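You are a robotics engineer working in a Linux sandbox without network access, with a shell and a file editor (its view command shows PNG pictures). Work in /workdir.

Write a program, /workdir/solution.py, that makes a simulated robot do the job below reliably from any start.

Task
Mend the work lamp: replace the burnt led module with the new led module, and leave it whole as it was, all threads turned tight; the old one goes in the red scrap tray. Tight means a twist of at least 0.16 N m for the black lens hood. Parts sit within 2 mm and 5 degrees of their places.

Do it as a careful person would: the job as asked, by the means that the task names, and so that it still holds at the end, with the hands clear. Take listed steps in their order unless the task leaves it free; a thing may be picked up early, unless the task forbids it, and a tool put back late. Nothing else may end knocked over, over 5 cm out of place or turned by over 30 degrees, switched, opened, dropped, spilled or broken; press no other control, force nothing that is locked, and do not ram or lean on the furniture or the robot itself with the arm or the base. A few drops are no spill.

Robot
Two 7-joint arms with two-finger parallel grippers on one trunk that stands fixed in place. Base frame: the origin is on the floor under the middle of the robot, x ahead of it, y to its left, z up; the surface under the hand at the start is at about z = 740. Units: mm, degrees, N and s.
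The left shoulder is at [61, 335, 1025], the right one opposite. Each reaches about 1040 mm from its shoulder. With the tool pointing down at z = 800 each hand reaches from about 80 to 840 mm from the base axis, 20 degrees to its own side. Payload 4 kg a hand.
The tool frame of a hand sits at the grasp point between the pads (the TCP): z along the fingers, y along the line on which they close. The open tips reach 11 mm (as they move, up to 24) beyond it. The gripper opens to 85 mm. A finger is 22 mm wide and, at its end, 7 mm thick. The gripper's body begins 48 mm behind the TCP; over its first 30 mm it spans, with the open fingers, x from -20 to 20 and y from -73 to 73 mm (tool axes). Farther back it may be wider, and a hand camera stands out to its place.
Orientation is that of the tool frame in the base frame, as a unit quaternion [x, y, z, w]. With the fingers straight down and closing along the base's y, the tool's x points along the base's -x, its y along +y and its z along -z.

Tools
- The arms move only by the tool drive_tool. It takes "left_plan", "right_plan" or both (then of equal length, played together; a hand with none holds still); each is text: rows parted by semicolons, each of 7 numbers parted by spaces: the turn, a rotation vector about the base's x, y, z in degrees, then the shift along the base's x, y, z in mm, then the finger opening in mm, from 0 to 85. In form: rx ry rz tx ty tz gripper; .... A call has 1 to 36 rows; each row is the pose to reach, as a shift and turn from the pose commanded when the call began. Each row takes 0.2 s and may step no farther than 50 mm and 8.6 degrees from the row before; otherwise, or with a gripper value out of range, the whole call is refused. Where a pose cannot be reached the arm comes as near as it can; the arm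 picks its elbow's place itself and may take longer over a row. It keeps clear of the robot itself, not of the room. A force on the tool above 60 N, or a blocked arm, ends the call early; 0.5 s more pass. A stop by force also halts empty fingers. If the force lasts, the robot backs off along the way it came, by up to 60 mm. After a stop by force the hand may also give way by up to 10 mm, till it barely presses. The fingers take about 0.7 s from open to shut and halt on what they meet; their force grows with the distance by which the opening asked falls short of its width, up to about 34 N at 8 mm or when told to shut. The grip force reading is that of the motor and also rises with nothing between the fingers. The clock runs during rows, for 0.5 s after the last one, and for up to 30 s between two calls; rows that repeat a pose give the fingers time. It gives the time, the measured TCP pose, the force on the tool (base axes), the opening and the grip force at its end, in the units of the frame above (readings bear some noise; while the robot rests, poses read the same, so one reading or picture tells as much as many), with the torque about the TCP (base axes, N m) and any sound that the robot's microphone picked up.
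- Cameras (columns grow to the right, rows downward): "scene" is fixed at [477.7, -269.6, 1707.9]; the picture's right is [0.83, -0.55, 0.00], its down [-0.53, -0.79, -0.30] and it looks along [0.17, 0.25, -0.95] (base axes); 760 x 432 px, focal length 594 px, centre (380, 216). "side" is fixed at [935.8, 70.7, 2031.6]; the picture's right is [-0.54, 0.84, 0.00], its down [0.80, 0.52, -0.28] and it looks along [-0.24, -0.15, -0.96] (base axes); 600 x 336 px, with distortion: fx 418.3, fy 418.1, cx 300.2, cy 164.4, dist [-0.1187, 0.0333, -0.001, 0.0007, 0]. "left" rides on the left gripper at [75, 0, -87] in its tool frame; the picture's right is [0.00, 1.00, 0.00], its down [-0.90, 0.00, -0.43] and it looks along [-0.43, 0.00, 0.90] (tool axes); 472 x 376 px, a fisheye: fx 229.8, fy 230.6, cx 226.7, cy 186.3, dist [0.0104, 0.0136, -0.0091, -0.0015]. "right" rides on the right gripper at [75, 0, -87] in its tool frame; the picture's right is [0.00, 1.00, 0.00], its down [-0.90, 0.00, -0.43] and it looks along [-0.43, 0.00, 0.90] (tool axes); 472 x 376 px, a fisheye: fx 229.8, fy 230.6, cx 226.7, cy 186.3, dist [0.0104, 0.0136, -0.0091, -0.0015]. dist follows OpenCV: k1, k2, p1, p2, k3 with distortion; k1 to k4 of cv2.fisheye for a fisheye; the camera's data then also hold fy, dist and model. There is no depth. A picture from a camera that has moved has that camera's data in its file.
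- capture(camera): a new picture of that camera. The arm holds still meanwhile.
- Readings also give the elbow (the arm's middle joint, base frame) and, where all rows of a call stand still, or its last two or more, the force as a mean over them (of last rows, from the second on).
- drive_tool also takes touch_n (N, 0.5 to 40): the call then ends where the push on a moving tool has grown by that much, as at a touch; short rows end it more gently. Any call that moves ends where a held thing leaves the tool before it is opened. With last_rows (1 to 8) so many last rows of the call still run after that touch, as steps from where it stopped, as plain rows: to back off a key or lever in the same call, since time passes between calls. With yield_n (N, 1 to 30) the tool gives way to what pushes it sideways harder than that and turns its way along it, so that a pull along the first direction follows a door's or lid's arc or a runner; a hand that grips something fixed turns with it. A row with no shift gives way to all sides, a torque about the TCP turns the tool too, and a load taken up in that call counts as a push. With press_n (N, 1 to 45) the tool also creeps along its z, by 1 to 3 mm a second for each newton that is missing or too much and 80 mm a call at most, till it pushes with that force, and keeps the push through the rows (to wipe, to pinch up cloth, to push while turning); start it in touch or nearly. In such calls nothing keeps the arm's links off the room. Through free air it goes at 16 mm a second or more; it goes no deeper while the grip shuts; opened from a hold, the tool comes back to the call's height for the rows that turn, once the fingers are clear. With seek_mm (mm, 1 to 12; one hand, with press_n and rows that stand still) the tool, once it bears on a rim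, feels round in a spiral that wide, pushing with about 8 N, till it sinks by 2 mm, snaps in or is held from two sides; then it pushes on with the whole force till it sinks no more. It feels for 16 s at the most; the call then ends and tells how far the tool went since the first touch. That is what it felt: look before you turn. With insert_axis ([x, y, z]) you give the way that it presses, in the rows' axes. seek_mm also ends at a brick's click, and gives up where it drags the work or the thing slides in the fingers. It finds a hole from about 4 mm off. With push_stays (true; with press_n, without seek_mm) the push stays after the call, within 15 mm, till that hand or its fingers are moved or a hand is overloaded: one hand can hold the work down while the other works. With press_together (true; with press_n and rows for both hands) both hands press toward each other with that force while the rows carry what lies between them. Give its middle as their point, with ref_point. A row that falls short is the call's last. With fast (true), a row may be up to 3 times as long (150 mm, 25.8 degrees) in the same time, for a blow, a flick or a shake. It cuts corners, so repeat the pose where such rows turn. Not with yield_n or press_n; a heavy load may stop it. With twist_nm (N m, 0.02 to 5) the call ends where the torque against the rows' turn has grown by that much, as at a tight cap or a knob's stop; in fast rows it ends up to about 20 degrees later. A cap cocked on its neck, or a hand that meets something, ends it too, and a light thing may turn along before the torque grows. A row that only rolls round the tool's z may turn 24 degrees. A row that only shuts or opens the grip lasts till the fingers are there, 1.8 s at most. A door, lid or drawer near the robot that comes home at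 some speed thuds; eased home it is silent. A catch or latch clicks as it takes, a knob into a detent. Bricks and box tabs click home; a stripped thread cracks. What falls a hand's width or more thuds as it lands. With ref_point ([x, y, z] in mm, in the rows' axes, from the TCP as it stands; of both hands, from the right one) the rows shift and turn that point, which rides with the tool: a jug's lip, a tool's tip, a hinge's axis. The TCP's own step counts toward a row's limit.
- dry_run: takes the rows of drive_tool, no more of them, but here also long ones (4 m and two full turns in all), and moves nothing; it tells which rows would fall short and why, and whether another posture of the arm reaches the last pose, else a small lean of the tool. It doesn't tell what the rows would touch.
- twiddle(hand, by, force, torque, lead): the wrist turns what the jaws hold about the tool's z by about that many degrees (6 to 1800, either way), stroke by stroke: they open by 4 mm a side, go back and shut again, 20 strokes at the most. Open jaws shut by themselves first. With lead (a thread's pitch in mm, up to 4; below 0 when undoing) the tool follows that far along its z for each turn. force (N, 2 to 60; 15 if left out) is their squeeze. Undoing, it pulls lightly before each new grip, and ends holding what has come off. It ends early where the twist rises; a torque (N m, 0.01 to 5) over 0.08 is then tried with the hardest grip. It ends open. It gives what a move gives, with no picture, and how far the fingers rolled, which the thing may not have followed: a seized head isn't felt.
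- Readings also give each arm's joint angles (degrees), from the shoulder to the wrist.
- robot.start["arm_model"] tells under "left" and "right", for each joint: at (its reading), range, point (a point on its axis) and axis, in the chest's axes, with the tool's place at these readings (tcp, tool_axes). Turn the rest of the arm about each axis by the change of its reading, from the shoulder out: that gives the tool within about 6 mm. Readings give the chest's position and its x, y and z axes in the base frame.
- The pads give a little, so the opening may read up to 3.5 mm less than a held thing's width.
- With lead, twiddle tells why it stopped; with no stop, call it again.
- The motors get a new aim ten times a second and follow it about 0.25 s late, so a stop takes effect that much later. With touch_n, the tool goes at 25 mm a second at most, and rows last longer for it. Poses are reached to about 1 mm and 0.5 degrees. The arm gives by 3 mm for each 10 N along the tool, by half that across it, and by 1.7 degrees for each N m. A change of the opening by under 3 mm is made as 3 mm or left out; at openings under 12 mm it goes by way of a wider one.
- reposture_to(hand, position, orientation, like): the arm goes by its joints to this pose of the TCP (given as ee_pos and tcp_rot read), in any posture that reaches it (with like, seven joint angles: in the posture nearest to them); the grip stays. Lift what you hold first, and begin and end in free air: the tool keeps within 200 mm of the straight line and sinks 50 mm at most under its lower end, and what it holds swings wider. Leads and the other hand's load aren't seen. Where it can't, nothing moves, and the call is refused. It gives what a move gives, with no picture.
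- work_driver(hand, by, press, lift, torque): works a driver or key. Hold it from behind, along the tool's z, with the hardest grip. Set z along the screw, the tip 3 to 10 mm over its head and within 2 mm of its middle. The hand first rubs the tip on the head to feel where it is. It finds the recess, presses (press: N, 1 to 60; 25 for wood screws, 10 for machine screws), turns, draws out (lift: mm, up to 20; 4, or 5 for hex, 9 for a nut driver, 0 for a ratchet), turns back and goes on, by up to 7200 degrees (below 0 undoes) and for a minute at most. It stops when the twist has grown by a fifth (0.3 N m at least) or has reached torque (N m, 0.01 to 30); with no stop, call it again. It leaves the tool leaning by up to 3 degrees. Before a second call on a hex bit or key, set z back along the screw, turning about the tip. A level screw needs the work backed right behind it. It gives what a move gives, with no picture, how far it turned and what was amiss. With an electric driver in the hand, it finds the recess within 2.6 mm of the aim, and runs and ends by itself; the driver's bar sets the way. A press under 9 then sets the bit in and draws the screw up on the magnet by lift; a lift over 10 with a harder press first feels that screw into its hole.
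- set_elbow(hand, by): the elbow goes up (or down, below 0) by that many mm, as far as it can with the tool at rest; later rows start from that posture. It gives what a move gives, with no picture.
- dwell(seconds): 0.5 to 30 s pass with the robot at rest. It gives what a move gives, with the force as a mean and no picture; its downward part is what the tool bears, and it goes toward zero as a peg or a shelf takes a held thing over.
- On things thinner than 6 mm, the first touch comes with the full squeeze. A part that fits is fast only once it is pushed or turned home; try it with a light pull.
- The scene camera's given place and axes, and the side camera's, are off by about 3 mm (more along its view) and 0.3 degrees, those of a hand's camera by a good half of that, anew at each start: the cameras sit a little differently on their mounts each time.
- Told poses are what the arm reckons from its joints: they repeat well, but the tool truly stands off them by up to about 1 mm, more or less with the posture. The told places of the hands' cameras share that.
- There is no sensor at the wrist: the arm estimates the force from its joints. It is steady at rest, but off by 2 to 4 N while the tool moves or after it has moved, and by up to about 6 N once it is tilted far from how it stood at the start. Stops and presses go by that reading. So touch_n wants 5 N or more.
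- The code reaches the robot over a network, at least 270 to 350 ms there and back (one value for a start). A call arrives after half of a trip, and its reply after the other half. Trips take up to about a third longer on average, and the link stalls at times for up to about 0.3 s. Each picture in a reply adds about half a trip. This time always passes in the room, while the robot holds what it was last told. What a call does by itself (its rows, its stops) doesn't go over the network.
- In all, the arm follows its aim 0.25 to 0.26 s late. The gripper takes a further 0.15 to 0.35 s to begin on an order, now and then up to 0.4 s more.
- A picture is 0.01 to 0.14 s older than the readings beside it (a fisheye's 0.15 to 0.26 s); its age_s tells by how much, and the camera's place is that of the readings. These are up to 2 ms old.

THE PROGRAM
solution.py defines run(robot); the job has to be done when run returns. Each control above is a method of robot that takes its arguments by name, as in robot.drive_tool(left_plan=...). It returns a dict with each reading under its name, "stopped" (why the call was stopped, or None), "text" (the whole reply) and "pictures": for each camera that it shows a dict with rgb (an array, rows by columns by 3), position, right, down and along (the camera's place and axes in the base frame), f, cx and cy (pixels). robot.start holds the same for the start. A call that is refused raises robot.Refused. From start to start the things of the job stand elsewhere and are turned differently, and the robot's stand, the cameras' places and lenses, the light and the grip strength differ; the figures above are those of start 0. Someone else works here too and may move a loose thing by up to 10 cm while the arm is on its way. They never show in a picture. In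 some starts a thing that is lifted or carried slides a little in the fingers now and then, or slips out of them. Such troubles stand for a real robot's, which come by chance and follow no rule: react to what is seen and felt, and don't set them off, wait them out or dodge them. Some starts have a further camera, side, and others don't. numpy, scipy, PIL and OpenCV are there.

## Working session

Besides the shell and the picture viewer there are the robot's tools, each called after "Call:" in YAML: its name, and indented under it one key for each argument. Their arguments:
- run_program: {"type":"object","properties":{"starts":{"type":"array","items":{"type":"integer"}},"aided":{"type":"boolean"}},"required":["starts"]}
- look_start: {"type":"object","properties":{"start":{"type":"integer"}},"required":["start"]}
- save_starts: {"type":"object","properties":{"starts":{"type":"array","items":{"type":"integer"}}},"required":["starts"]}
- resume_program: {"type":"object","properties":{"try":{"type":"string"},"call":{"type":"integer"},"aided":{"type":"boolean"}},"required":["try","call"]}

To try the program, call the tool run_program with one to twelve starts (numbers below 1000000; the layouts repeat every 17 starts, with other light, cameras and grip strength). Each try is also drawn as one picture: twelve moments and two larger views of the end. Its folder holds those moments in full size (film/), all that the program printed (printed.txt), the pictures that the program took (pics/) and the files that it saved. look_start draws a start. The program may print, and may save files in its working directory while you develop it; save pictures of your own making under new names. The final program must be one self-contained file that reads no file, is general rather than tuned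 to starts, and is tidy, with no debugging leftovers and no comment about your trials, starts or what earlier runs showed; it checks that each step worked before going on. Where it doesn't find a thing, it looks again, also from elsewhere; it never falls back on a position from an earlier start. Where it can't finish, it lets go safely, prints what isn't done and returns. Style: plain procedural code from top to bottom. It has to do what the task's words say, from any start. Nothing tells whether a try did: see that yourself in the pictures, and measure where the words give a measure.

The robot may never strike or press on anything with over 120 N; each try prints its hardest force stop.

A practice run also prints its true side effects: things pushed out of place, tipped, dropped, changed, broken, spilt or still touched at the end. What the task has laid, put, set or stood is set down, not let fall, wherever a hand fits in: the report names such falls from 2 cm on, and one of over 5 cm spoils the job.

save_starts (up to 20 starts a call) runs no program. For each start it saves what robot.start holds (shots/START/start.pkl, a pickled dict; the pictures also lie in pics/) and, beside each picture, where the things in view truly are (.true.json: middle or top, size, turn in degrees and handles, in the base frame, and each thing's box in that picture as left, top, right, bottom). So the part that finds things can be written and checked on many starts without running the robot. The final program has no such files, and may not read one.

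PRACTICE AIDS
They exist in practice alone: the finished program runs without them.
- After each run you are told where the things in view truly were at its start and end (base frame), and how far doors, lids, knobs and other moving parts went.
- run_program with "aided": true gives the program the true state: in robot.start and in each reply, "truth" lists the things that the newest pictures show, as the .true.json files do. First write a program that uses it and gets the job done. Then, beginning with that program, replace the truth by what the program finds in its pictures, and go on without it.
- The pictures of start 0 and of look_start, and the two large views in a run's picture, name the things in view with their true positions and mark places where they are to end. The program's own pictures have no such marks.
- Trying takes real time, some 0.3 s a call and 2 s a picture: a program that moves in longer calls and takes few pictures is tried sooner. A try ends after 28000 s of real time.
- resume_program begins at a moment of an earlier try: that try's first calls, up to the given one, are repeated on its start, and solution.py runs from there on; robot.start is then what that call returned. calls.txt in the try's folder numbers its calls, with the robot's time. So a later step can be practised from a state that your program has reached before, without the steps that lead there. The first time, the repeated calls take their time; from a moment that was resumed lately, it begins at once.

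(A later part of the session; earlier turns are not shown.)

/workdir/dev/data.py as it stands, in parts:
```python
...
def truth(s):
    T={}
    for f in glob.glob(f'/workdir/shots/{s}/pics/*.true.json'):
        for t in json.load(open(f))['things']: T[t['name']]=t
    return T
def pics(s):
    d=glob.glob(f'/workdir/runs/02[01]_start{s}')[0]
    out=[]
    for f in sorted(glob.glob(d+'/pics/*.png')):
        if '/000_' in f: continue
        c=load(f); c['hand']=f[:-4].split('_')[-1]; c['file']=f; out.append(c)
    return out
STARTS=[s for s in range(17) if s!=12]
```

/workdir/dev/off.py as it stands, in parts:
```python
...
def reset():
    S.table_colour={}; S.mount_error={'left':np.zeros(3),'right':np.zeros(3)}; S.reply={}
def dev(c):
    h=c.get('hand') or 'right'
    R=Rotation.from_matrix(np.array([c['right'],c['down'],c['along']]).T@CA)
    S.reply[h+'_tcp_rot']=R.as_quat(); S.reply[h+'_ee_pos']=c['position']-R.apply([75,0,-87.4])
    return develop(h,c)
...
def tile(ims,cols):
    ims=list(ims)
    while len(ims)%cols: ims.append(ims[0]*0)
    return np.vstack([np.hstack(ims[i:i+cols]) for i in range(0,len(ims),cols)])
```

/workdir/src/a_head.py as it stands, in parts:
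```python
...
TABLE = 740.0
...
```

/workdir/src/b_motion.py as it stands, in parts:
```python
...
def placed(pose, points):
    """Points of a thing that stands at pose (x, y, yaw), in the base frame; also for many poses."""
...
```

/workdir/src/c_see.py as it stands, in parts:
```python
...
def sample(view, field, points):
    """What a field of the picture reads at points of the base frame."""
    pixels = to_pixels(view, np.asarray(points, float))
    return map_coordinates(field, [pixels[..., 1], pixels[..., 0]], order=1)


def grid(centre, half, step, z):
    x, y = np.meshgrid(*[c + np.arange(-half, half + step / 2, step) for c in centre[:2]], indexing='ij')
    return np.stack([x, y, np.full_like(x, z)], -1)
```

```bash
cd /workdir; cat src/c_see.py src/d_find.py
```

```text
# ---------------------------------------------------------------- pictures

def look(hand):
    """A new picture of that hand's camera, with colours reckoned against the table's."""
    return develop(hand, S.robot.capture(camera=hand)['pictures'][hand])


def develop(hand, picture):
    view = SimpleNamespace(hand=hand, picture=picture, tool=tool(hand))
    view.axes = np.array([picture['right'], picture['down'], picture['along']], float)
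    view.position = np.array(picture['position'], float) + view.tool.apply(S.mount_error[hand])
    rgb = cv2.GaussianBlur(np.asarray(picture['rgb'], np.float32), (0, 0), 0.7) + 6
    hue = np.stack([np.log(rgb[..., 0] / rgb[..., 1]), np.log(rgb[..., 1] / rgb[..., 2])], -1)
    bright = rgb.mean(-1) > 80
    if hand not in S.table_colour:
        ahead = to_pixels(view, grid(tcp(hand) + [60, 0, 0], 130, 10, TABLE)).round().astype(int)
        column, row = ahead[(ahead >= 0).all(-1) & (ahead < rgb.shape[1::-1]).all(-1)].T
        S.table_colour[hand] = np.median(rgb[row, column][bright[row, column]], 0)
    table = S.table_colour[hand]
    for tolerance in (0.05, 0.025):
        alike = bright & (np.abs(hue - np.log(table[:2] / table[1:])).max(-1) < tolerance)
        if alike.sum() > 3000:
            table = np.median(rgb[alike], 0)
    r, g, b = np.moveaxis(rgb / table, -1, 0)
    view.rgb = np.dstack([r, g, b])
    view.light = (r + g + b) / 3
    view.warmth = np.log(g / b)
    view.yellow = np.clip((g - b) / 0.6, 0, 1)
    view.red = np.clip((r - 1.5 * g) / 0.25, 0, 1)
    view.dark = np.clip((0.6 - np.maximum(r, b)) / 0.25, 0, 1)
    view.silver = np.clip((b - (r + g) / 2) / 0.1, 0, 1) * (view.light > 0.4)
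    view.table = np.float32((np.abs(np.log(r / g)) < 0.06) & (np.abs(view.warmth) < 0.045) & (view.light > 0.45))
    return view


def to_pixels(view, points):
    picture = view.picture
    x, y, z = np.moveaxis((points - view.position) @ view.axes.T, -1, 0)
    radius = np.hypot(x, y) + 1e-9
    angle = np.minimum(np.arctan2(radius, z), 1.4)
    scale = angle * np.polyval([*picture['dist'][3::-1], 1], angle ** 2) / radius
    return np.stack([picture['cx'] + picture['f'] * x * scale, picture['cy'] + picture['fy'] * y * scale], -1)


def sample(view, field, points):
    """What a field of the picture reads at points of the base frame."""
    pixels = to_pixels(view, np.asarray(points, float))
    return map_coordinates(field, [pixels[..., 1], pixels[..., 0]], order=1)


def grid(centre, half, step, z):
    x, y = np.meshgrid(*[c + np.arange(-half, half + step / 2, step) for c in centre[:2]], indexing='ij')
    return np.stack([x, y, np.full_like(x, z)], -1)


def patches(view, field, z, smallest, largest):
    """The points of each patch, of an area in that range, that a field shows at height z."""
    ground = grid(view.position, min(500, 2.2 * (view.position[2] - z)), 2, z)
    count, labels, stats, _ = cv2.connectedComponentsWithStats(np.uint8(sample(view, field, ground) > 0.45))
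    return [ground[labels == k] for k in range(1, count) if smallest < 4 * stats[k, cv2.CC_STAT_AREA] < largest]


def circle(radius, z=0.0, count=36):
    return np.array([radius * unit(a) + z * UP for a in np.arange(count) * 360 / count])


def round_rim(radius):
    """An outline as its points and their outward normals."""
    return circle(radius), circle(1.0)


def box_rim(length, breadth, shift=0.0, spacing=3.0):
    along = [u for u in np.arange(0, 0.43 * length, spacing) for u in {u, -u}]
    across = [v for v in np.arange(0, 0.37 * breadth, spacing) for v in {v, -v}]
    rim = [(u + shift, k * breadth / 2, 0, 0, k, 0) for u in along for k in (-1, 1)]
    rim += [(k * length / 2 + shift, v, 0, k, 0, 0) for v in across for k in (-1, 1)]
    return np.hsplit(np.array(rim, float), 2)


def silhouette(view, pose, rim, low, high):
    """Set an upright thing's rim to the heights at which the camera sees its outline."""
    points, normals = rim
    facing = ((view.position - placed(pose, points)) * placed((0, 0, pose[2]), normals)).sum(-1) > 0
    return points + np.where(facing, low, high)[:, None] * UP, normals


def contrast(view, field, poses, outline, widths=(0.6, 1.2, 2.4)):
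    """By how much a field is stronger inside an outline than outside, for each pose."""
    points, normals = outline
    offsets = np.array(widths)[:, None, None] * normals
    step = sample(view, field, placed(poses, points - offsets)) - sample(view, field, placed(poses, points + offsets))
    return step.mean((-1, -2))


def climb(score, pose, step):
    """The pose of the best score nearby, and that score."""
    pose, step = np.array(pose, float), np.array(step, float)
    moves = np.array(list(itertools.product(*[(0, -1, 1) if s else (0,) for s in step])))
    for _ in range(60):
        scores = score(pose + moves * step)
        best = int(np.argmax(scores))
        pose += moves[best] * step
        step *= 0.5 if best == 0 else 1.0
        if step.max() < 0.03:
            break
    return pose, float(scores[best])


def surrounded(view, field, p, radius):
    return float(sample(view, field, circle(radius, TABLE + 5) + at(p, 0)).mean())


def best_of(found):
    found = [f for f in found if f is not None]
    return max(found, key=lambda f: f[1])[0] if found else None


# ---------------------------------------------------------------- finding things

def fit_lamp(view, pose):
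    """Fit the yellow case and the frame of its switch, leaving out what the hood may hide."""
    for step in (3.0, 0.5):
        rim = box_rim(134, 58)
        points, normals = silhouette(view, pose, rim, np.where(rim[1][:, 0], LID - 5, TABLE + 2), LID - 0.8)
        seen = placed(pose, points)
        rays = (view.position - seen) / (view.position[2] - seen[:, 2:])
        passing = np.array([seen + rays * (z - seen[:, 2:]) for z in (LID, LID + 18, LID + 37)])
        clear = np.linalg.norm((passing - socket(pose))[..., :2], axis=-1).min(0) > 33
        case = points[clear], normals[clear]
        switch = silhouette(view, pose, box_rim(20, 14, SWITCH, 1.5), LID, LID + 2)
        widths = step * np.array([0.6, 1.2, 2.0]) + 0.3
        pose, score = climb(lambda poses: 0.7 * contrast(view, view.yellow, poses, case, widths)
                            - 0.3 * contrast(view, view.yellow, poses, switch, np.minimum(widths, 2)),
                            pose, (step, step, step))
    sides = contrast(view, view.yellow, pose, case, (3.0,))
    frame = -contrast(view, view.yellow, pose, switch, (2.5,))
    paper = sample(view, view.silver, placed(pose, case[0] + 7 * case[1])).mean()
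    return (pose, score) if sides > 0.35 and frame > 0.3 and paper < 0.35 else None


def find_lamp(view):
    found = []
    for patch in patches(view, view.yellow, LID, 1800, 20000):
        around = grid(patch.mean(0), 60, 2, LID)
        blanks = np.uint8(sample(view, view.yellow, around) < 0.35)
        count, labels, stats, _ = cv2.connectedComponentsWithStats(blanks)
        for k in range(1, count):
            if 30 < stats[k, cv2.CC_STAT_AREA] < 130:
                switch = around[labels == k].mean(0)
                poses = np.array([(*(switch - SWITCH * unit(yaw))[:2], yaw) for yaw in range(-180, 180, 4)])
                rim = box_rim(134, 58)
                scores = contrast(view, view.yellow, poses, (rim[0] + LID * UP, rim[1]), (3, 6))
                found.append(fit_lamp(view, poses[np.argmax(scores)]))
    return best_of(found)


def find_tray(view):
    found = []
    for patch in patches(view, view.red, TRAY_RIM, 5000, 22000):
        (x, y), (a, b), yaw = cv2.minAreaRect(np.float32(patch[:, :2]))
        for pose in ((x, y, yaw), (x, y, yaw + 90)):
            outline = silhouette(view, pose, box_rim(120, 90), TABLE + 8, TRAY_RIM)
            pose, score = climb(lambda poses: contrast(view, view.red, poses, outline, (2, 4, 8)), pose, (4, 4, 4))
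            if score > 0.4 and surrounded(view, view.table, pose, 95) > 0.4:
                found.append((pose, score))
    return best_of(found)


def fit_hood(view, pose):
    for step in (4.0, 0.5):
        outline = silhouette(view, pose, round_rim(29), TABLE + 1, TABLE + 36.5)
        widths = step * np.array([0.6, 1.2, 2.0]) + 0.3
        pose, score = climb(lambda poses: contrast(view, view.dark, poses, outline, widths), pose, (step, step, 0))
    return (pose, score) if contrast(view, view.dark, pose, outline, (2.5,)) > 0.6 else None


def find_hood(view):
    return best_of(fit_hood(view, at(patch.mean(0), 0)) for patch in patches(view, view.dark, TABLE + 20, 1200, 6500))


def fit_reflector(view, pose):
    """Its wall mirrors the table, so only its mouth stands out."""
    mouth = circle(22, TABLE + 30), circle(1.0)
    pose, score = climb(lambda poses: contrast(view, view.silver, poses, mouth, (1.5, 3, 6)), pose, (4, 4, 0))
    return (pose, score) if score > 0.35 and surrounded(view, view.table, pose, 48) > 0.3 else None


def find_reflector(view):
    mouths = patches(view, view.silver, TABLE + 30, 800, 3200)
    return best_of(fit_reflector(view, at(patch.mean(0), 0)) for patch in mouths)


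def spot_module(view):
    """Where a small silver thing lies on the table."""
    found = []
    for patch in patches(view, view.silver, TABLE + 16, 50, 650):
        middle = patch.mean(0)
        alone = surrounded(view, view.table, middle, 27)
        if alone > 0.7 and np.ptp(patch, axis=0).max() < 36:
            found.append((at(middle, 0), alone * min(len(patch), 40)))
    return best_of(found)


def fit_module(view, p):
    """Middle of the lying module's body and the yaw toward its LED, seen from straight above."""
    z = TABLE + 19
    for _ in range(3):
        around = grid(p, 15, 0.5, z)
        weight = sample(view, view.silver, around) ** 2
        if weight.sum() < 250:
            return None
        p = (around * weight[..., None]).sum((0, 1)) / weight.sum()
    around = grid(p, 7, 0.5, z)
    gx, gy = np.gradient(sample(view, view.light, around))
    inner = np.linalg.norm(around - p, axis=-1) < 6.2
    stripes = ((gx + 1j * gy)[inner] ** 2).sum() / (gx ** 2 + gy ** 2)[inner].sum()
    pose = np.array([p[0], p[1], np.degrees(np.angle(stripes)) / 2 + 90])
    ends = np.hsplit(np.array([(k * BODY / 2, v, z, k, 0, 0) for k in (-1, 1) for v in (-5, -4, -3, -2, 2, 3, 4, 5)]), 2)
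    poses = np.array([pose + u * unit(pose[2]) for u in np.arange(-3, 3, 0.1)])
    scores = contrast(view, view.silver + view.light, poses, ends)
    pose = poses[np.argmax(scores)]
    beyond = np.array([[[(k * u, v, z - 5) for u in (11.5, 12.5, 13.5)] for v in np.arange(-6, 6.1, 0.5)] for k in (-1, 1)])
    brass = sample(view, view.warmth + 0.2 * view.light, placed(pose, beyond)).mean(-1)
    behind, ahead = brass.max(-1) - np.median(brass, -1)
    S.dbg = abs(stripes), scores.max(), behind, ahead
    if abs(stripes) < 0.5 or scores.max() < 0.4 or abs(behind - ahead) < 0.03:
        return None
    return pose + (180 * UP if ahead > behind else 0)


def find_holes(view, lamp):
    """Middle and direction of the socket's two brass rings, or None if they don't show."""
    rings = [circle(1.0, count=12) * radius + (u, 0, LID) for radius in (1.9, 3.4, 0.3) for u in (-PIN, PIN)]
    rings = np.array(rings).reshape(3, -1, 3)

    def score(poses):
        return sample(view, view.rgb[..., 0], placed(poses, rings)).mean(-1) @ (1, -0.7, -0.3)

    poses = grid(socket(lamp), 4, 0.5, lamp[2]).reshape(-1, 3)
    pose, clearness = climb(score, poses[np.argmax(score(poses))], (0.3, 0.3, 0))
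    blue = sample(view, view.warmth, placed(pose, [(0, v, LID) for v in (-6, -4, 4, 6)])).mean()
    S.dbg = clearness, blue
    return pose if clearness > 0.05 and blue < -0.3 else None
```

```bash
cd /workdir; cat dev/off.py dev/data.py dev/p4.py dev/mont.py dev/mk2.sh dev/c1.py
```

```text
import sys, numpy as np, cv2, glob
sys.path.insert(0,'/workdir/dev')
from data import *
for f in sorted(glob.glob('/workdir/src/[a-e]_*.py')): exec(compile(open(f).read(),f,'exec'))
np.set_printoptions(precision=2,suppress=True,linewidth=200)
CA=np.array([[0,1,0],[-0.903,0,-0.430],[-0.430,0,0.903]])
def reset():
    S.table_colour={}; S.mount_error={'left':np.zeros(3),'right':np.zeros(3)}; S.reply={}
def dev(c):
    h=c.get('hand') or 'right'
    R=Rotation.from_matrix(np.array([c['right'],c['down'],c['along']]).T@CA)
    S.reply[h+'_tcp_rot']=R.as_quat(); S.reply[h+'_ee_pos']=c['position']-R.apply([75,0,-87.4])
    return develop(h,c)
def gray(x,lo=0,hi=1): return cv2.cvtColor(np.clip((x-lo)/(hi-lo)*255,0,255).astype(np.uint8),cv2.COLOR_GRAY2BGR)
def col(v,P): return np.clip(np.dstack([sample(v,v.rgb[...,k],P) for k in (2,1,0)])*150,0,255).astype(np.uint8)
def tile(ims,cols):
    ims=list(ims)
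    while len(ims)%cols: ims.append(ims[0]*0)
    return np.vstack([np.hstack(ims[i:i+cols]) for i in range(0,len(ims),cols)])
import glob, json, re, numpy as np, cv2
from cam import load
def truth(s):
    T={}
    for f in glob.glob(f'/workdir/shots/{s}/pics/*.true.json'):
        for t in json.load(open(f))['things']: T[t['name']]=t
    return T
def pics(s):
    d=glob.glob(f'/workdir/runs/02[01]_start{s}')[0]
    out=[]
    for f in sorted(glob.glob(d+'/pics/*.png')):
        if '/000_' in f: continue
        c=load(f); c['hand']=f[:-4].split('_')[-1]; c['file']=f; out.append(c)
    return out
STARTS=[s for s in range(17) if s!=12]
from off import *
import time
def err(f,t,per=360):
    if f is None: return '      -        '
    return '%5.1f %5.1f %5.1f'%(f[0]-t['centre'][0],f[1]-t['centre'][1],wrap(f[2]-t['yaw'],0,per))
for s in map(int,sys.argv[1:]):
    reset(); T=truth(s)
    for c in pics(s):
        v=dev(c); t0=time.time()
        m=spot_module(v); fm=None
        if m is not None and apart(v.position,m)<30 and v.position[2]<960: fm=fit_module(v,m)
        h,r=find_hood(v),find_reflector(v)
        print(s,c['hand'][0],v.position.round().astype(int),'L',err(find_lamp(v),T['yellow lamp body']),'T',err(find_tray(v),T['red scrap tray'],180),'M',err(m,T['new led module'])[:11],
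          *((err(fm,T['new led module']),np.array(S.dbg)) if fm is not None else ()), *(('HOOD',h) if h is not None else ()),*(('REFL',r) if r is not None else ()))
import sys,glob,cv2,numpy as np,os
# mont.py out cols scale [crop x0,y0,x1,y1|-] files...
out,cols,sc,crop=sys.argv[1],int(sys.argv[2]),float(sys.argv[3]),sys.argv[4]
ims=[]
for f in sys.argv[5:]:
    im=cv2.imread(f)
    if crop!='-':
        x0,y0,x1,y1=map(int,crop.split(',')); im=im[y0:y1,x0:x1]
    im=cv2.resize(im,None,fx=sc,fy=sc,interpolation=cv2.INTER_CUBIC if sc>1 else cv2.INTER_AREA)
    if ims: im=cv2.resize(im,ims[0].shape[1::-1])
    lab=os.path.basename(f)[:-4]
    p=f.split('/')
    if len(p)>2 and p[-2]=='pics': lab=p[-3][:14]+' '+lab
    cv2.putText(im,lab,(4,14),0,0.45,(0,255,0),1)
    ims.append(im)
while len(ims)%cols: ims.append(ims[0]*0)
cv2.imwrite(out,np.vstack([np.hstack(ims[i:i+cols]) for i in range(0,len(ims),cols)]))
#!/bin/bash
cd /workdir; cat "$@" > solution.py
def snap(h):
    r = S.robot.capture(camera=h); T.update({t['name']: t for t in r['truth']})
def run(robot):
    global T
    begin(robot); T = {t['name']: t for t in robot.start['truth']}
    np.set_printoptions(precision=0, suppress=True)
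    for h in ('left', 'right'):
        rest(h); snap(h)
    for h in ('left', 'right'):
        travel(h, LOOKOUTS[h][1], (90,)); snap(h); rest(h)
    L = T['yellow lamp body']; c = at(L['centre'], 0); th = L['yaw']; m = at(T['new led module']['centre'], 0)
    for h in ('right', 'left'):
        p = at(c-20*unit(th), 865)
        if stretch(h, p, (0,)) < REACH:
            for d in (180, 270, 360):
                y = easy_yaw(h, p, th+d)
                if abs(y-easy_yaw(h, p, 0)) < 1000 and abs(y-bearing(p-SHOULDER[h])-180) < 160:
                    travel(h, p, (y,)) if d == 180 else move(h, p, (y,)); snap(h)
        if stretch(h, at(m, 850), (0,)) < REACH+40:
            y = bearing(m-SHOULDER[h])+150
            p = at(m, 850); travel(h, p, leaning(h, p, y), 50); snap(h)
            p = at(m+60*unit(y), 815); move(h, at(p, 860), leaning(h, p, y))
            if apart(p, c) > 120: move(h, p)
            snap(h)
        rest(h)
```

```bash
cd /workdir; cat dev/lib.py; for f in dev/e9.py dev/e10.py dev/e11.py dev/e13.py dev/e14.py; do echo "## $f"; cat $f; done
```

```text
import numpy as np, cv2
from scipy.spatial.transform import Rotation as Rot

DOWN = Rot.from_quat([0, 1, 0, 0])
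class S: pass

def init(robot):
    S.robot = robot; S.last = robot.start
    S.grip = {h: (85.0 if robot.start[h+'_gripper_width']>84 else 0.0) for h in ('left','right')}

def note(r):
    S.last = r
    return r

def pose(h):
    return np.array(S.last[h+'_ee_pos'], float), Rot.from_quat(S.last[h+'_tcp_rot'])

def orient(yaw=0, tilt=0):
    """yaw about base z; tilt>0 swings the fingers toward the hand's forward (away from camera)"""
    return Rot.from_euler('z', yaw, degrees=True) * Rot.from_euler('y', -tilt, degrees=True) * DOWN

def rows_to(h, pts, step=40, turn=7.5):
    p0, R0 = pose(h); p, R = p0, R0; rows = []
    for (q, Q, g) in pts:
        q = p if q is None else np.array(q, float); Q = R if Q is None else Q
        rv = (Q * R.inv()).as_rotvec()
        n = max(1, int(np.ceil(max(np.linalg.norm(q-p)/step, np.degrees(np.linalg.norm(rv))/turn))))
        for i in range(1, n+1):
            rows.append((p+(q-p)*i/n, Rot.from_rotvec(rv*i/n)*R, g))
        p, R = q, Q
    return rows

def play(h, rows, **kw):
    p0, R0 = pose(h)
    for k in range(0, len(rows), 20):
        part = rows[k:k+20]
        txt = ';'.join(' '.join('%.3f' % v for v in [*np.degrees((R*R0.inv()).as_rotvec()), *(p-p0), g]) for p, R, g in part)
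        r = note(S.robot.drive_tool(**{h+'_plan': txt}, **kw))
        S.grip[h] = part[-1][2]
        if r['stopped']: 
            print('  stopped', h, r['stopped']); break
        p0, R0 = part[-1][0], part[-1][1]
    return r

def move(h, p=None, R=None, g=None, step=40, turn=7.5, **kw):
    return play(h, rows_to(h, [(p, R, S.grip[h] if g is None else g)], step, turn), **kw)

def shift(h, d, **kw):
    return move(h, pose(h)[0]+np.array(d, float), **kw)

def grip(h, g):
    S.grip[h] = g
    return note(S.robot.drive_tool(**{h+'_plan': '0 0 0 0 0 0 %.1f' % g}))

def show(h, tag=''):
    r = S.last
    p, R = pose(h)
    print(tag, 't', r['clock'], h, np.round(p, 1), 'ypr', np.round((R*DOWN.inv()).as_euler('ZYX', degrees=True), 1), 'F', r[h+'_force'], 'T', r[h+'_torque'], 'w', r[h+'_gripper_width'], 'gf', r[h+'_grip_force'], 'stop', r['stopped'])

def snap(cam):
    r = S.robot.capture(camera=cam)
    S.cap = r
    return r['pictures'][cam]

def truth(r=None):
    r = r or S.last
    return {t['name']: t for t in r.get('truth', [])}

def look_at(h, target, R, dist, g=None):
    """put the camera dist from target, along its axis"""
    cam = R.apply([75, 0, -87]); along = R.apply([-0.43, 0, 0.903])
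    return move(h, np.array(target)-along*dist-cam, R, g)

from scipy.optimize import least_squares
def chain(h, q):
    m = S.robot.start.get('arm_model', None) or S.model
    m = m[h]; R = np.eye(3); t = np.zeros(3); pts = []
    for a, p, at, qi in zip(m['axis'], m['point'], m['at'], q):
        a = np.array(a); p = np.array(p)
        pts.append(R@p+t)
        Q = cv2.Rodrigues(a/np.linalg.norm(a)*np.radians(qi-at))[0]
        t = t+R@(p-Q@p); R = R@Q
    c = np.array([0, 0, 1024.9])
    return R@np.array(m['tcp'])+t+c, R@np.array(m['tool_axes']).T, np.array(pts)+c

def posture(h, p, R):
    m = (S.robot.start.get('arm_model', None) or S.model)[h]
    lo, hi = np.array(m['range']).T; Rm = R.as_matrix()
    def res(q):
        x, X, pts = chain(h, q)
        edge = np.maximum(0, 30-np.minimum(q-lo, hi-q))
        return np.r_[x-p, 300*cv2.Rodrigues(Rm@X.T)[0].ravel(), 0.02*q[2], 0.05*edge]
    best = min((least_squares(res, [0, 50, 0, 90, q5, 50, q7], bounds=(lo, hi), max_nfev=60) for q5 in (-60, 60) for q7 in (-110, 0, 110)), key=lambda s: s.cost)
    return best.x, np.linalg.norm(best.fun[:6])

def repost(h, p, R):
    q, e = posture(h, np.array(p, float), R)
    r = note(S.robot.reposture_to(hand=h, position=[float(v) for v in p], orientation=[float(v) for v in R.as_quat()], like=[float(v) for v in q]))
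    print('repost', h, np.round(q), round(e, 1), '->', r[h+'_joint angles'], r['stopped'])
    return r

S.model = {'left': {'at': [7.53, 19.86, -30.54, 78.65, 10.01, 84.18, 142.44], 'range': [[-175.0, 175.0], [-126.0, 126.0], [-175.0, 175.0], [2.0, 145.0], [-175.0, 175.0], [-117.0, 117.0], [-175.0, 175.0]], 'point': [[60.0, 330.0, -128.4], [60.7, 335.3, 0.0], [132.4, 332.3, 197.9], [199.5, 317.9, 396.8], [360.1, 186.4, 376.7], [443.5, 121.9, 365.9], [443.3, 121.9, 198.5]], 'axis': [[0.0, 0.0, -1.0], [0.1311, 0.9914, 0.0], [0.3368, -0.0445, 0.9405], [0.5867, 0.7912, -0.1726], [0.7883, -0.6068, -0.1018], [0.61, 0.7924, 0.0002], [-0.0002, 0.0004, -1.0]], 'slides': [False, False, False, False, False, False, False], 'tcp': [443.3, 121.9, 56.4], 'tool_axes': [[-1.0, 0.0004, 0.0002], [0.0004, 1.0, 0.0004], [-0.0002, 0.0004, -1.0]]}, 'right': {'at': [32.36, 39.48, 71.15, 84.09, -37.37, 82.8, -140.73], 'range': [[-175.0, 175.0], [-126.0, 126.0], [-175.0, 175.0], [2.0, 145.0], [-175.0, 175.0], [-117.0, 117.0], [-175.0, 175.0]], 'point': [[60.0, -330.0, -128.4], [62.9, -334.5, 0.0], [179.3, -268.3, 162.4], [295.1, -192.5, 320.9], [458.2, -319.0, 291.0], [539.7, -385.4, 277.8], [539.9, -385.2, 110.4]], 'axis': [[0.0, 0.0, 1.0], [-0.5352, 0.8447, 0.0], [-0.5371, -0.3403, -0.7718], [0.4441, 0.6638, -0.6018], [-0.7686, 0.6274, 0.1249], [0.6324, 0.7746, 0.0005], [-0.0007, -0.0001, 1.0]], 'slides': [False, False, False, False, False, False, False], 'tcp': [540.0, -385.2, -31.7], 'tool_axes': [[-1.0, -0.0006, -0.0007], [-0.0006, 1.0, 0.0001], [0.0007, 0.0001, -1.0]]}}

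def unit(a): return np.array([np.cos(np.radians(a)), np.sin(np.radians(a)), 0])
def turn(h, y0, y1, p=None):
    n = int(np.ceil(abs(y1-y0)/60))
    p = pose(h)[0] if p is None else p
    play(h, rows_to(h, [(p, orient(y0+(y1-y0)*i/n), S.grip[h]) for i in range(1, n+1)]))
def still(h, n): return ';'.join(['0 0 0 0 0 0 %.1f' % S.grip[h]]*n)
def extra(r): return [l for l in r['text'].split('\n') if 'went' in l or 'heard' in l or 'stop' in l]
## dev/e9.py
def run(robot):
    init(robot); S.grip['right'] = 40; S.grip['left'] = 40
    move('left', [500, -159.5, 800], orient(270)); snap('left')
    move('left', [500, -159.5, 766.5], orient(270)); snap('left'); show('left')
    grip('left', 0); show('left'); snap('left')
    shift('left', [0, 0, 100]); H = np.array([540, -20, 920.])
    move('left', H, orient(270)); move('left', H, orient(270, 90)); show('left'); snap('left')
    p, R = pose('left'); axis = p+R.apply([0, 0, 16.5])
    move('right', axis+[0, -60, 110], orient(90), g=36); snap('right')
    move('right', axis+[0, 0, 70], orient(90), g=36); snap('right'); snap('left')
    move('right', axis+[0, 0, 37], orient(90), g=36, step=5, touch_n=6); show('right'); show('left'); snap('right'); snap('left')
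    grip('right', 0); show('right'); show('left'); snap('right'); snap('left')
    grip('left', 85); show('right'); snap('right'); snap('left')
    for y in (135, 180, 225):
        move('right', None, orient(y)); snap('left')
    snap('right')
## dev/e10.py
def still(h, n): return ';'.join(['0 0 0 0 0 0 %.1f' % S.grip[h]]*n)
def run(robot):
    init(robot); S.grip['right'] = 0; S.grip['left'] = 85
    show('right')
    shift('left', [0, 120, 0]); move('left', [540, 120, 920], orient(270)); turn('left', 270, 90)
    turn('right', 225, 78)
    move('left', [502, 110, 830], orient(90, -60)); 
    move('right', [502+1.2, -34+1.0, 860], orient(78)); move('right', [502+1.2, -34+1.0, 826], orient(78)); show('right'); snap('left'); print(truth(S.cap).get('new led module'))
    r = note(robot.drive_tool(right_plan=still('right', 3), press_n=12, seek_mm=3)); print(r['text']); show('right'); snap('left'); print(truth(S.cap).get('new led module'), truth(S.cap).get('yellow lamp body'))
    r = note(robot.drive_tool(right_plan=still('right', 10), press_n=30)); print(r['text']); show('right'); snap('left'); print(truth(S.cap).get('new led module'), truth(S.cap).get('yellow lamp body'))
    snap('right')
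## dev/e11.py
def run(robot):
    init(robot); S.grip['right'] = 0; S.grip['left'] = 0
    for dx, dy, dr in ((0, 0, -9), (0, 0, 6), (2.5, 2.5, 0), (0, 0, -4),  (2, 0, 0), (0, 2, 0),  (-1.5, -1.5, 3), ):
        move('right', [502.5+dx, -33.0+dy, 826], orient(78+dr)); show('right', 'TRY %s' % ((dx, dy, dr),))
        r = note(robot.drive_tool(right_plan=still('right', 2), press_n=5, seek_mm=4)); print(extra(r)); show('right'); snap('left'); T = truth(S.cap); print(T.get('new led module'), T.get('yellow lamp body')['centre'])
        if 'snap' in r['text']: break
        shift('right', [0, 0, 12], step=3); show('right'); snap('left'); T = truth(S.cap); print(T.get('new led module'))
## dev/e13.py
def tr(*names):
    snap('left'); T = truth(S.cap); print('   ', [(n[:9], T[n]['centre'], T[n]['yaw'], T[n]['tilt']) for n in names if n in T])
def run(robot):
    init(robot); S.grip['right'] = 0; S.grip['left'] = 0
    grip('right', 28); shift('right', [0, 0, 25]); grip('right', 0); show('right')
    move('right', [502.5, -33, 828], orient(78))
    r = note(robot.drive_tool(right_plan=still('right', 8), press_n=40)); print(extra(r)); show('right'); tr('new led module')
    shift('right', [0, 0, 70]); move('right', [399, -290, 870], orient(90), g=60); snap('right')
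    move('right', [399, -290, 810], orient(90), g=60); snap('right')
    move('right', [399, -290, 776], orient(90), g=60); snap('right'); grip('right', 38); show('right'); snap('right')
    shift('right', [0, 0, 100]); move('right', [503.7, -32.3, 876], orient(90)); snap('right'); move('right', [503.7, -32.3, 830], orient(90)); snap('right'); tr('reflector', 'lens')
    r = note(robot.drive_tool(right_plan=still('right', 2), press_n=8, seek_mm=3)); print(extra(r)); show('right'); tr('reflector', 'lens')
    grip('right', 60); shift('right', [0, 0, 60]); snap('right'); tr('reflector', 'lens')
    move('right', [401, -159, 870], orient(90), g=80); snap('right')
    move('right', [401, -159, 810], orient(90)); snap('right')
    move('right', [401, -159, 767], orient(90)); snap('right'); grip('right', 0); show('right'); snap('right')
    shift('right', [0, 0, 110]); move('right', [503.7, -32.3, 877], orient(90)); snap('right'); move('right', [503.7, -32.3, 824], orient(90), step=10, touch_n=8); show('right'); snap('right'); tr('reflector', 'lens', 'black lens hood')
    r = note(robot.drive_tool(right_plan=still('right', 2), press_n=8, seek_mm=3)); print(extra(r)); show('right'); tr('reflector', 'lens', 'black lens hood')
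    for k in range(2):
        r = note(robot.twiddle(hand='right', by=900, force=40, lead=2, torque=0.3)); print(r['text'][-700:]); show('right'); tr('reflector', 'lens', 'black lens hood', 'yellow lamp body')
## dev/e14.py
def tr(*names):
    snap('left'); T = truth(S.cap); print('   ', [(n[:9], T[n]['centre'], T[n]['yaw'], T[n]['tilt']) for n in names if n in T]); return T
def run(robot):
    init(robot); S.grip['right'] = 0; S.grip['left'] = 0
    turn('right', 78, 258)
    move('right', [502.3, -34.5, 826], orient(258)); show('right'); T = tr('new led module')
    r = note(robot.drive_tool(right_plan=still('right', 2), press_n=14, seek_mm=2)); print(extra(r)); show('right'); tr('new led module', 'yellow lamp body')
    grip('right', 28); shift('right', [0, 0, 25]); grip('right', 0); show('right')
    shift('right', [0, 0, -12])
    r = note(robot.drive_tool(right_plan=still('right', 8), press_n=30)); print(extra(r)); show('right'); tr('new led module')
    shift('right', [0, 0, 30]); snap('right')
```

View /workdir/start0/pics/000_scene.png

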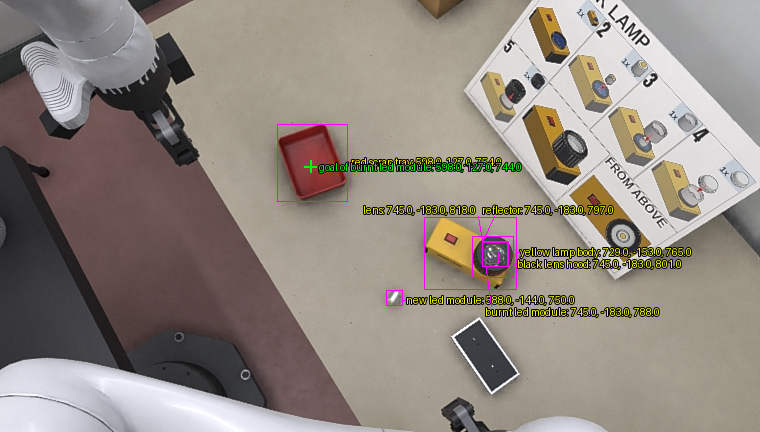

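```bash
cd /workdir; cat > dev/lay.py <<'E'
from data import *
for s in range(17):
    T=truth(s)
    print(s,' | '.join('%s %d %d %d'%(n.split()[-1][:4] if 'module' not in n else n[:3],t['centre'][0],t['centre'][1],t['yaw']) for n,t in sorted(T.items()) if not any(k in n for k in ('hood','lens','refl','burnt'))))
print([(n,t['size']) for n,t in truth(0).items()])
E
cd dev; python lay.py
```

```text
Traceback (most recent call last):
  File "/workdir/dev/lay.py", line 4, in <module>
    print(s,' | '.join('%s %d %d %d'%(n.split()[-1][:4] if 'module' not in n else n[:3],t['centre'][0],t['centre'][1],t['yaw']) for n,t in sorted(T.items()) if not any(k in n for k in ('hood','lens','refl','burnt'))))
            ~~~~~~~~~~^^^^^^^^^^^^^^^^^^^^^^^^^^^^^^^^^^^^^^^^^^^^^^^^^^^^^^^^^^^^^^^^^^^^^^^^^^^^^^^^^^^^^^^^^^^^^^^^^^^^^^^^^^^^^^^^^^^^^^^^^^^^^^^^^^^^^^^^^^^^^^^^^^^^^^^^^^^^^^^^^^^^^^^^^^^^^^^^^^^^^^^^^^^^^^^^^^
  File "/workdir/dev/lay.py", line 4, in <genexpr>
    print(s,' | '.join('%s %d %d %d'%(n.split()[-1][:4] if 'module' not in n else n[:3],t['centre'][0],t['centre'][1],t['yaw']) for n,t in sorted(T.items()) if not any(k in n for k in ('hood','lens','refl','burnt'))))
                                                                                        ~^^^^^^^^^^
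KeyError: 'centre'
```

```bash
cd /workdir; cat > dev/lay.py <<'E'
from data import *
for s in range(17):
    T=truth(s)
    print(s,' | '.join('%s %d %d %d'%(n[:6],t['centre'][0],t['centre'][1],t['yaw']) for n,t in sorted(T.items()) if 'centre' in t and not any(k in n for k in ('hood','lens','refl','burnt'))))
for n,t in truth(0).items(): print(t)
E
cd dev; python lay.py; cd ..; python dev/mont.py dev/m.png 3 1.3 - runs/013_start12/pics/{184,198,201,203,205}_left.png runs/009_start12/pics/134_*.png; cat dev/cam.py
```

```text
0 new le 588 -144 -157 | red sc 598 127 -103 | yellow 729 -153 -62
1 new le 299 -96 73 | red sc 390 67 -54 | work l 774 -204 -101 | yellow 560 -172 -69
2 new le 663 -284 -154 | red sc 697 29 -124 | work l 821 -357 -96 | yellow 510 -70 -174
3 new le 421 -361 148 | red sc 448 121 -94 | work l 766 -286 -91 | yellow 555 -85 -113
4 new le 686 50 -156 | red sc 670 302 -119 | yellow 604 -98 -74
5 new le 555 -129 168 | red sc 596 261 -93 | yellow 652 99 -118
6 new le 770 -78 -117 | red sc 574 179 -124 | yellow 612 -67 -135
7 new le 659 -335 -30 | red sc 692 63 -28 | work l 844 -293 -96 | yellow 459 -69 -85
8 new le 670 -136 -138 | red sc 718 100 -117 | yellow 564 -126 -108
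9 new le 723 22 34 | red sc 732 173 -70 | yellow 572 31 -79
10 new le 443 -204 -113 | red sc 549 209 -102 | yellow 563 -55 -119
11 new le 622 196 57 | red sc 481 251 -59 | work l 884 -137 -90 | yellow 671 91 -117
12 new le 480 -205 -57 | red sc 624 236 -115 | work l 779 -95 -78 | yellow 501 -2 -91
13 new le 581 30 -37 | red sc 622 166 -64 | yellow 725 -82 -105
14 new le 663 -304 154 | red sc 712 146 -51 | work l 874 -286 -76 | yellow 626 -148 -102
15 new le 631 -341 177 | red sc 561 134 -88 | return 865 270 -84 | work l 815 -344 -100 | yellow 529 -22 -102
16 new le 501 -67 130 | red sc 502 267 -88 | work l 777 57 -84 | yellow 597 84 -106
{'name': 'yellow lamp body', 'centre': [729.0, -153.0, 765.0], 'size': [134.0, 58.0, 50.0], 'yaw': -62.0, 'tilt': 0, 'foot_top_z': [740.0, 790.0], 'box': [90, 222, 135, 257]}
{'name': 'reflector', 'centre': [745.0, -183.0, 797.0], 'size': [44.0, 44.0, 30.0], 'yaw': -62.0, 'tilt': 0, 'foot_top_z': [782.0, 812.0]}
{'name': 'lens', 'centre': [745.0, -183.0, 818.0], 'size': [44.0, 44.0, 25.0], 'yaw': -62.0, 'tilt': 0, 'foot_top_z': [806.0, 831.0]}
{'name': 'new led module', 'centre': [588.0, -144.0, 750.0], 'size': [20.0, 20.0, 25.0], 'yaw': -157.0, 'tilt': 90, 'foot_top_z': [740.0, 760.0], 'box': [103, 189, 114, 201]}
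{'name': 'black lens hood', 'centre': [745.0, -183.0, 801.0], 'size': [58.0, 58.0, 37.0], 'yaw': -62.0, 'tilt': 0, 'foot_top_z': [782.0, 819.0], 'box': [90, 245, 113, 269]}
{'name': 'burnt led module', 'centre': [745.0, -183.0, 788.0], 'size': [20.0, 20.0, 25.0], 'yaw': -62.0, 'tilt': 0, 'foot_top_z': [776.0, 801.0]}
{'name': 'scrap tray', 'top': [598.0, 127.0, 744.0], 'size': [108.0, 78.0], 'yaw': -103.0}
{'name': 'red scrap tray', 'centre': [598.0, 127.0, 754.0], 'size': [120.0, 90.0, 28.0], 'yaw': -103.0, 'tilt': 0, 'foot_top_z': [740.0, 768.0], 'box': [197, 176, 262, 226]}
import numpy as np, cv2, json
def load(path):
    c = json.load(open(path[:-4]+'.json'))
    c = {k: (np.array(v) if isinstance(v, list) else v) for k, v in c.items()}
    c['rgb'] = cv2.imread(path)[:, :, ::-1].copy()
    return c
def axes(c): return np.array([c['right'], c['down'], c['along']], float)
def project(c, P):
    q = (np.asarray(P, float)-c['position'])@axes(c).T
    x, y, z = q[..., 0], q[..., 1], q[..., 2]
    if c.get('model') == 'fisheye':
        r = np.hypot(x, y)+1e-9; t = np.arctan2(r, z); k = c['dist']; t2 = t*t
        s = t*(1+t2*(k[0]+t2*(k[1]+t2*(k[2]+t2*k[3]))))/r
        u, v = x*s, y*s
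    else:
        z = np.maximum(z, 1); u, v = x/z, y/z
        if 'dist' in c:
            k1, k2, p1, p2, k3 = c['dist']; r2 = u*u+v*v; s = 1+r2*(k1+r2*(k2+r2*k3))
            u, v = u*s+2*p1*u*v+p2*(r2+2*u*u), v*s+p1*(r2+2*v*v)+2*p2*u*v
    return np.stack([c['cx']+c['f']*u, c['cy']+c.get('fy', c['f'])*v], -1)
def ray(c, uv):
    uv = np.asarray(uv, float)
    u = (uv[..., 0]-c['cx'])/c['f']; v = (uv[..., 1]-c['cy'])/c.get('fy', c['f'])
    d = np.hypot(u, v)+1e-9; t = d.copy(); k = c['dist']
    for _ in range(6):
        t2 = t*t; t = d/(1+t2*(k[0]+t2*(k[1]+t2*(k[2]+t2*k[3]))))
    return np.stack([u/d*np.sin(t), v/d*np.sin(t), np.cos(t)], -1)@axes(c)
def hit(c, uv, z):
    d = ray(c, uv); return c['position']+d*((z-c['position'][2])/d[..., 2])[..., None]
def ortho(c, centre, half, res, z):
    g = np.arange(-half, half+1e-6, res)
    X, Y = np.meshgrid(centre[0]+g, centre[1]+g, indexing='ij')
    uv = project(c, np.stack([X, Y, np.full_like(X, z)], -1)).astype(np.float32)
    return cv2.remap(c['rgb'], uv[..., 0], uv[..., 1], cv2.INTER_CUBIC)
```

View /workdir/dev/m.png

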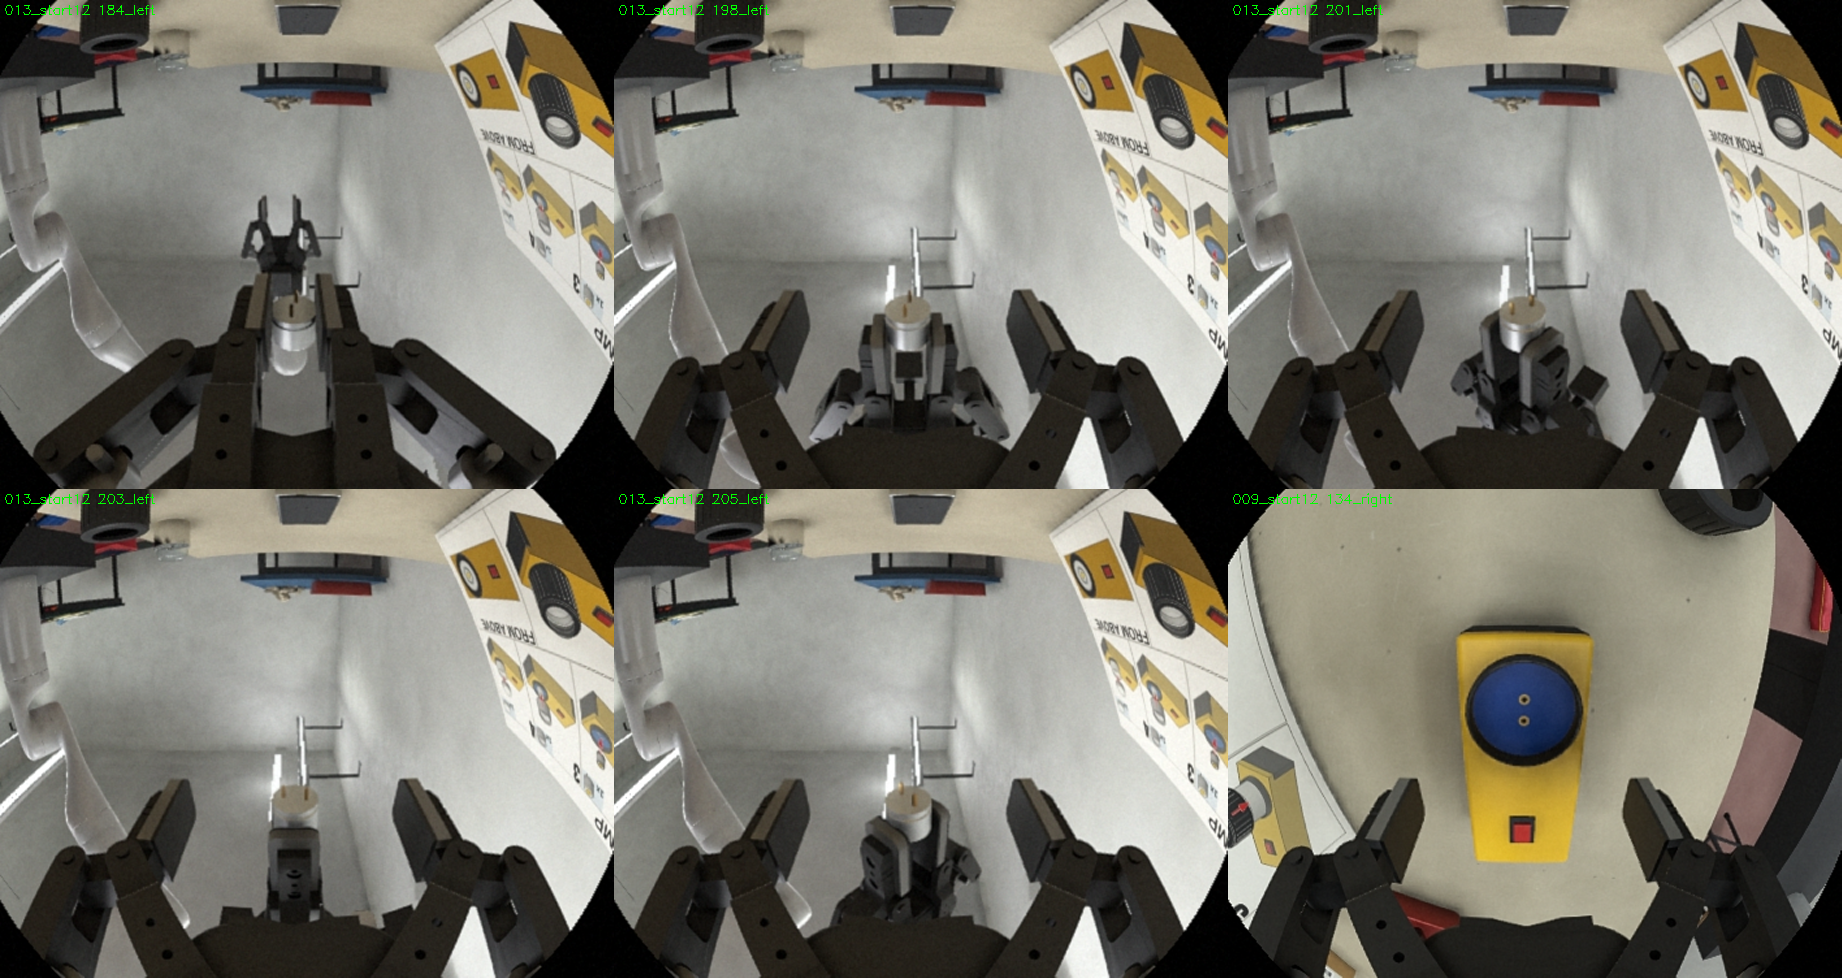

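```bash
cd /workdir; python dev/mont.py dev/m.png 5 4 190,200,270,300 runs/013_start12/pics/{184,198,201,203,205}_left.png; grep -n -i "twiddle" runs/005_start12/calls.txt | cut -c1-400 | head; tail -25 runs/013_start12/calls.txt | cut -c1-220; cat runs/013_start12/printed.txt | cut -c1-220; cat runs/013_start12/pics/198_left.json; cat shots/1/pics/*.true.json | python -c "
import sys,re
t=sys.stdin.read()
i=t.find('work l'); print(t[i-20:i+400].replace('\n',' ').replace('  ',''))"
```

```text
20:20 98.8 s twiddle
23:23 142.0 s twiddle
153 308.5 s drive_tool
154 310.1 s drive_tool
155 313.6 s drive_tool
156 313.9 s capture
157 317.2 s drive_tool
158 317.5 s capture
159 319.6 s drive_tool
160 319.9 s capture
161 320.4 s capture
162 322.8 s drive_tool
163 323.1 s capture
164 323.6 s capture
165 325.3 s drive_tool
166 325.7 s capture
167 326.1 s capture
168 328.1 s drive_tool
169 328.4 s capture
170 328.8 s capture
171 331.2 s drive_tool
172 331.5 s capture
173 333.9 s drive_tool
174 334.2 s capture
175 336.4 s drive_tool
176 336.7 s capture
177 337.2 s capture
 t 304.5 left [ 499.8 -159.1  767. ] ypr [-90.   -0.1  -0.1] F [1.0, -1.0, 1.4] T [0.07, -0.04, -0.03] w 40.8 gf 0.1 stop None
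 t 306.6 left [ 499.7 -159.3  766.9] ypr [-90.   -0.1  -0.1] F [0.6, -0.9, 2.0] T [0.06, -0.08, -0.03] w 19.5 gf 31.0 stop None
 t 313.6 left [540.8 -20.3 920.6] ypr [-171.7  -89.6   82.1] F [0.4, 2.7, -1.7] T [-0.22, -0.11, -0.49] w 19.5 gf 30.7 stop None
 t 322.8 right [540.4 -36.9 957.2] ypr [90.  -0.1  0.1] F [0.3, -0.4, 2.1] T [0.14, 0.09, -0.09] w 36.5 gf 0.0 stop None
 t 322.8 left [540.3 -20.3 920. ] ypr [-146.1  -89.6   56.5] F [0.1, 3.1, -1.2] T [-0.16, -0.1, -0.44] w 19.5 gf 31.0 stop None
 t 325.3 right [540.4 -37.  957.5] ypr [90.  -0.1  0.1] F [0.6, -0.4, 2.2] T [0.12, 0.08, -0.12] w 19.5 gf 31.7 stop None
 t 325.3 left [540.3 -20.3 920. ] ypr [-146.1  -89.6   56.5] F [0.0, 3.1, -1.3] T [-0.19, -0.09, -0.42] w 19.5 gf 31.1 stop None
 t 328.1 right [540.3 -37.  957.4] ypr [90.  -0.1  0.1] F [0.4, -0.3, 2.1] T [0.14, 0.08, -0.1] w 19.5 gf 30.5 stop None
{"position": [540.5, 67.5, 845.7], "right": [1.0, 0.0074, 0.0071], "down": [-0.0096, 0.4266, 0.9044], "along": [0.0037, -0.9044, 0.4267], "f": 229.8, "cx": 226.7, "cy": 186.3, "fy": 230.6, "dist": [0.0104, 0.0136, -0.0091, -0.0015], "model": "fisheye", "age_s": 0.185}9, 133]}, {"name": "work lamp leaflet", "centre": [774.0, -204.0, 873.0], "size": [420.0, 193.0, 265.0], "yaw": -101.0, "tilt": 0, "foot_top_z": [740.0, 1005.0], "box": [-14, 208, 208, 385]}]}{"time_s": 0.0, "things": [{"name": "yellow lamp body", "centre": [560.0, -172.0, 765.0], "size": [134.0, 58.0, 50.0], "yaw": -69.0, "tilt": 0, "foot_top_z": [740.0, 790.0], "box": [311, 131, 380, 186]}, {"name": "reflector", "c
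```

View /workdir/dev/m.png

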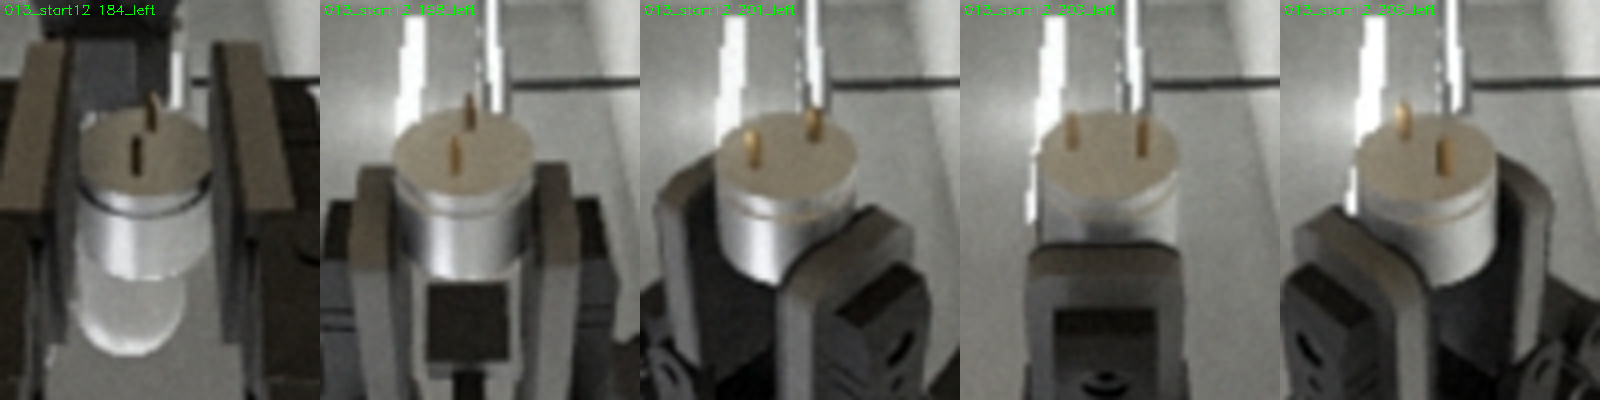

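```bash
cd /workdir/dev; cat > p5.py <<'E'
from off import *
from scipy.ndimage import distance_transform_edt, binary_opening
ims=[]
AREA=grid((600,0),560,4,TABLE)
for s in STARTS:
    reset(); T=truth(s); seen=np.zeros(AREA.shape[:2],bool); seen4=None
    for k,c in enumerate(pics(s)):
        v=dev(c)
        near=np.linalg.norm((AREA-v.position)[...,:2],axis=-1)<1.8*(v.position[2]-TABLE)
        seen|=binary_opening((sample(v,v.table,AREA)>0.6)&near,np.ones((3,3)))
        if k==3: seen4=seen.copy()
    im=np.dstack([seen*120+seen4*135]*3).astype(np.uint8)[::-1,::-1].copy()
    cv2.putText(im,str(s),(4,14),0,0.5,(0,255,0),1)
    for n,t in T.items():
        if 'centre' in t and any(k in n for k in ('yellow','red','new','leaf','retu')):
            a,b=np.array(t['size'][:2])/2
            P=placed((*t['centre'][:2],t['yaw']),[(a,b,0),(a,-b,0),(-a,-b,0),(-a,b,0)])
            cv2.polylines(im,[np.int32([(560-P[:,1])/4,(1160-P[:,0])/4]).T],True,(0,0,255),1)
    ims.append(im)
cv2.imwrite('m.png',tile(ims,6))
E
python p5.py
```

```text
(no output)
```

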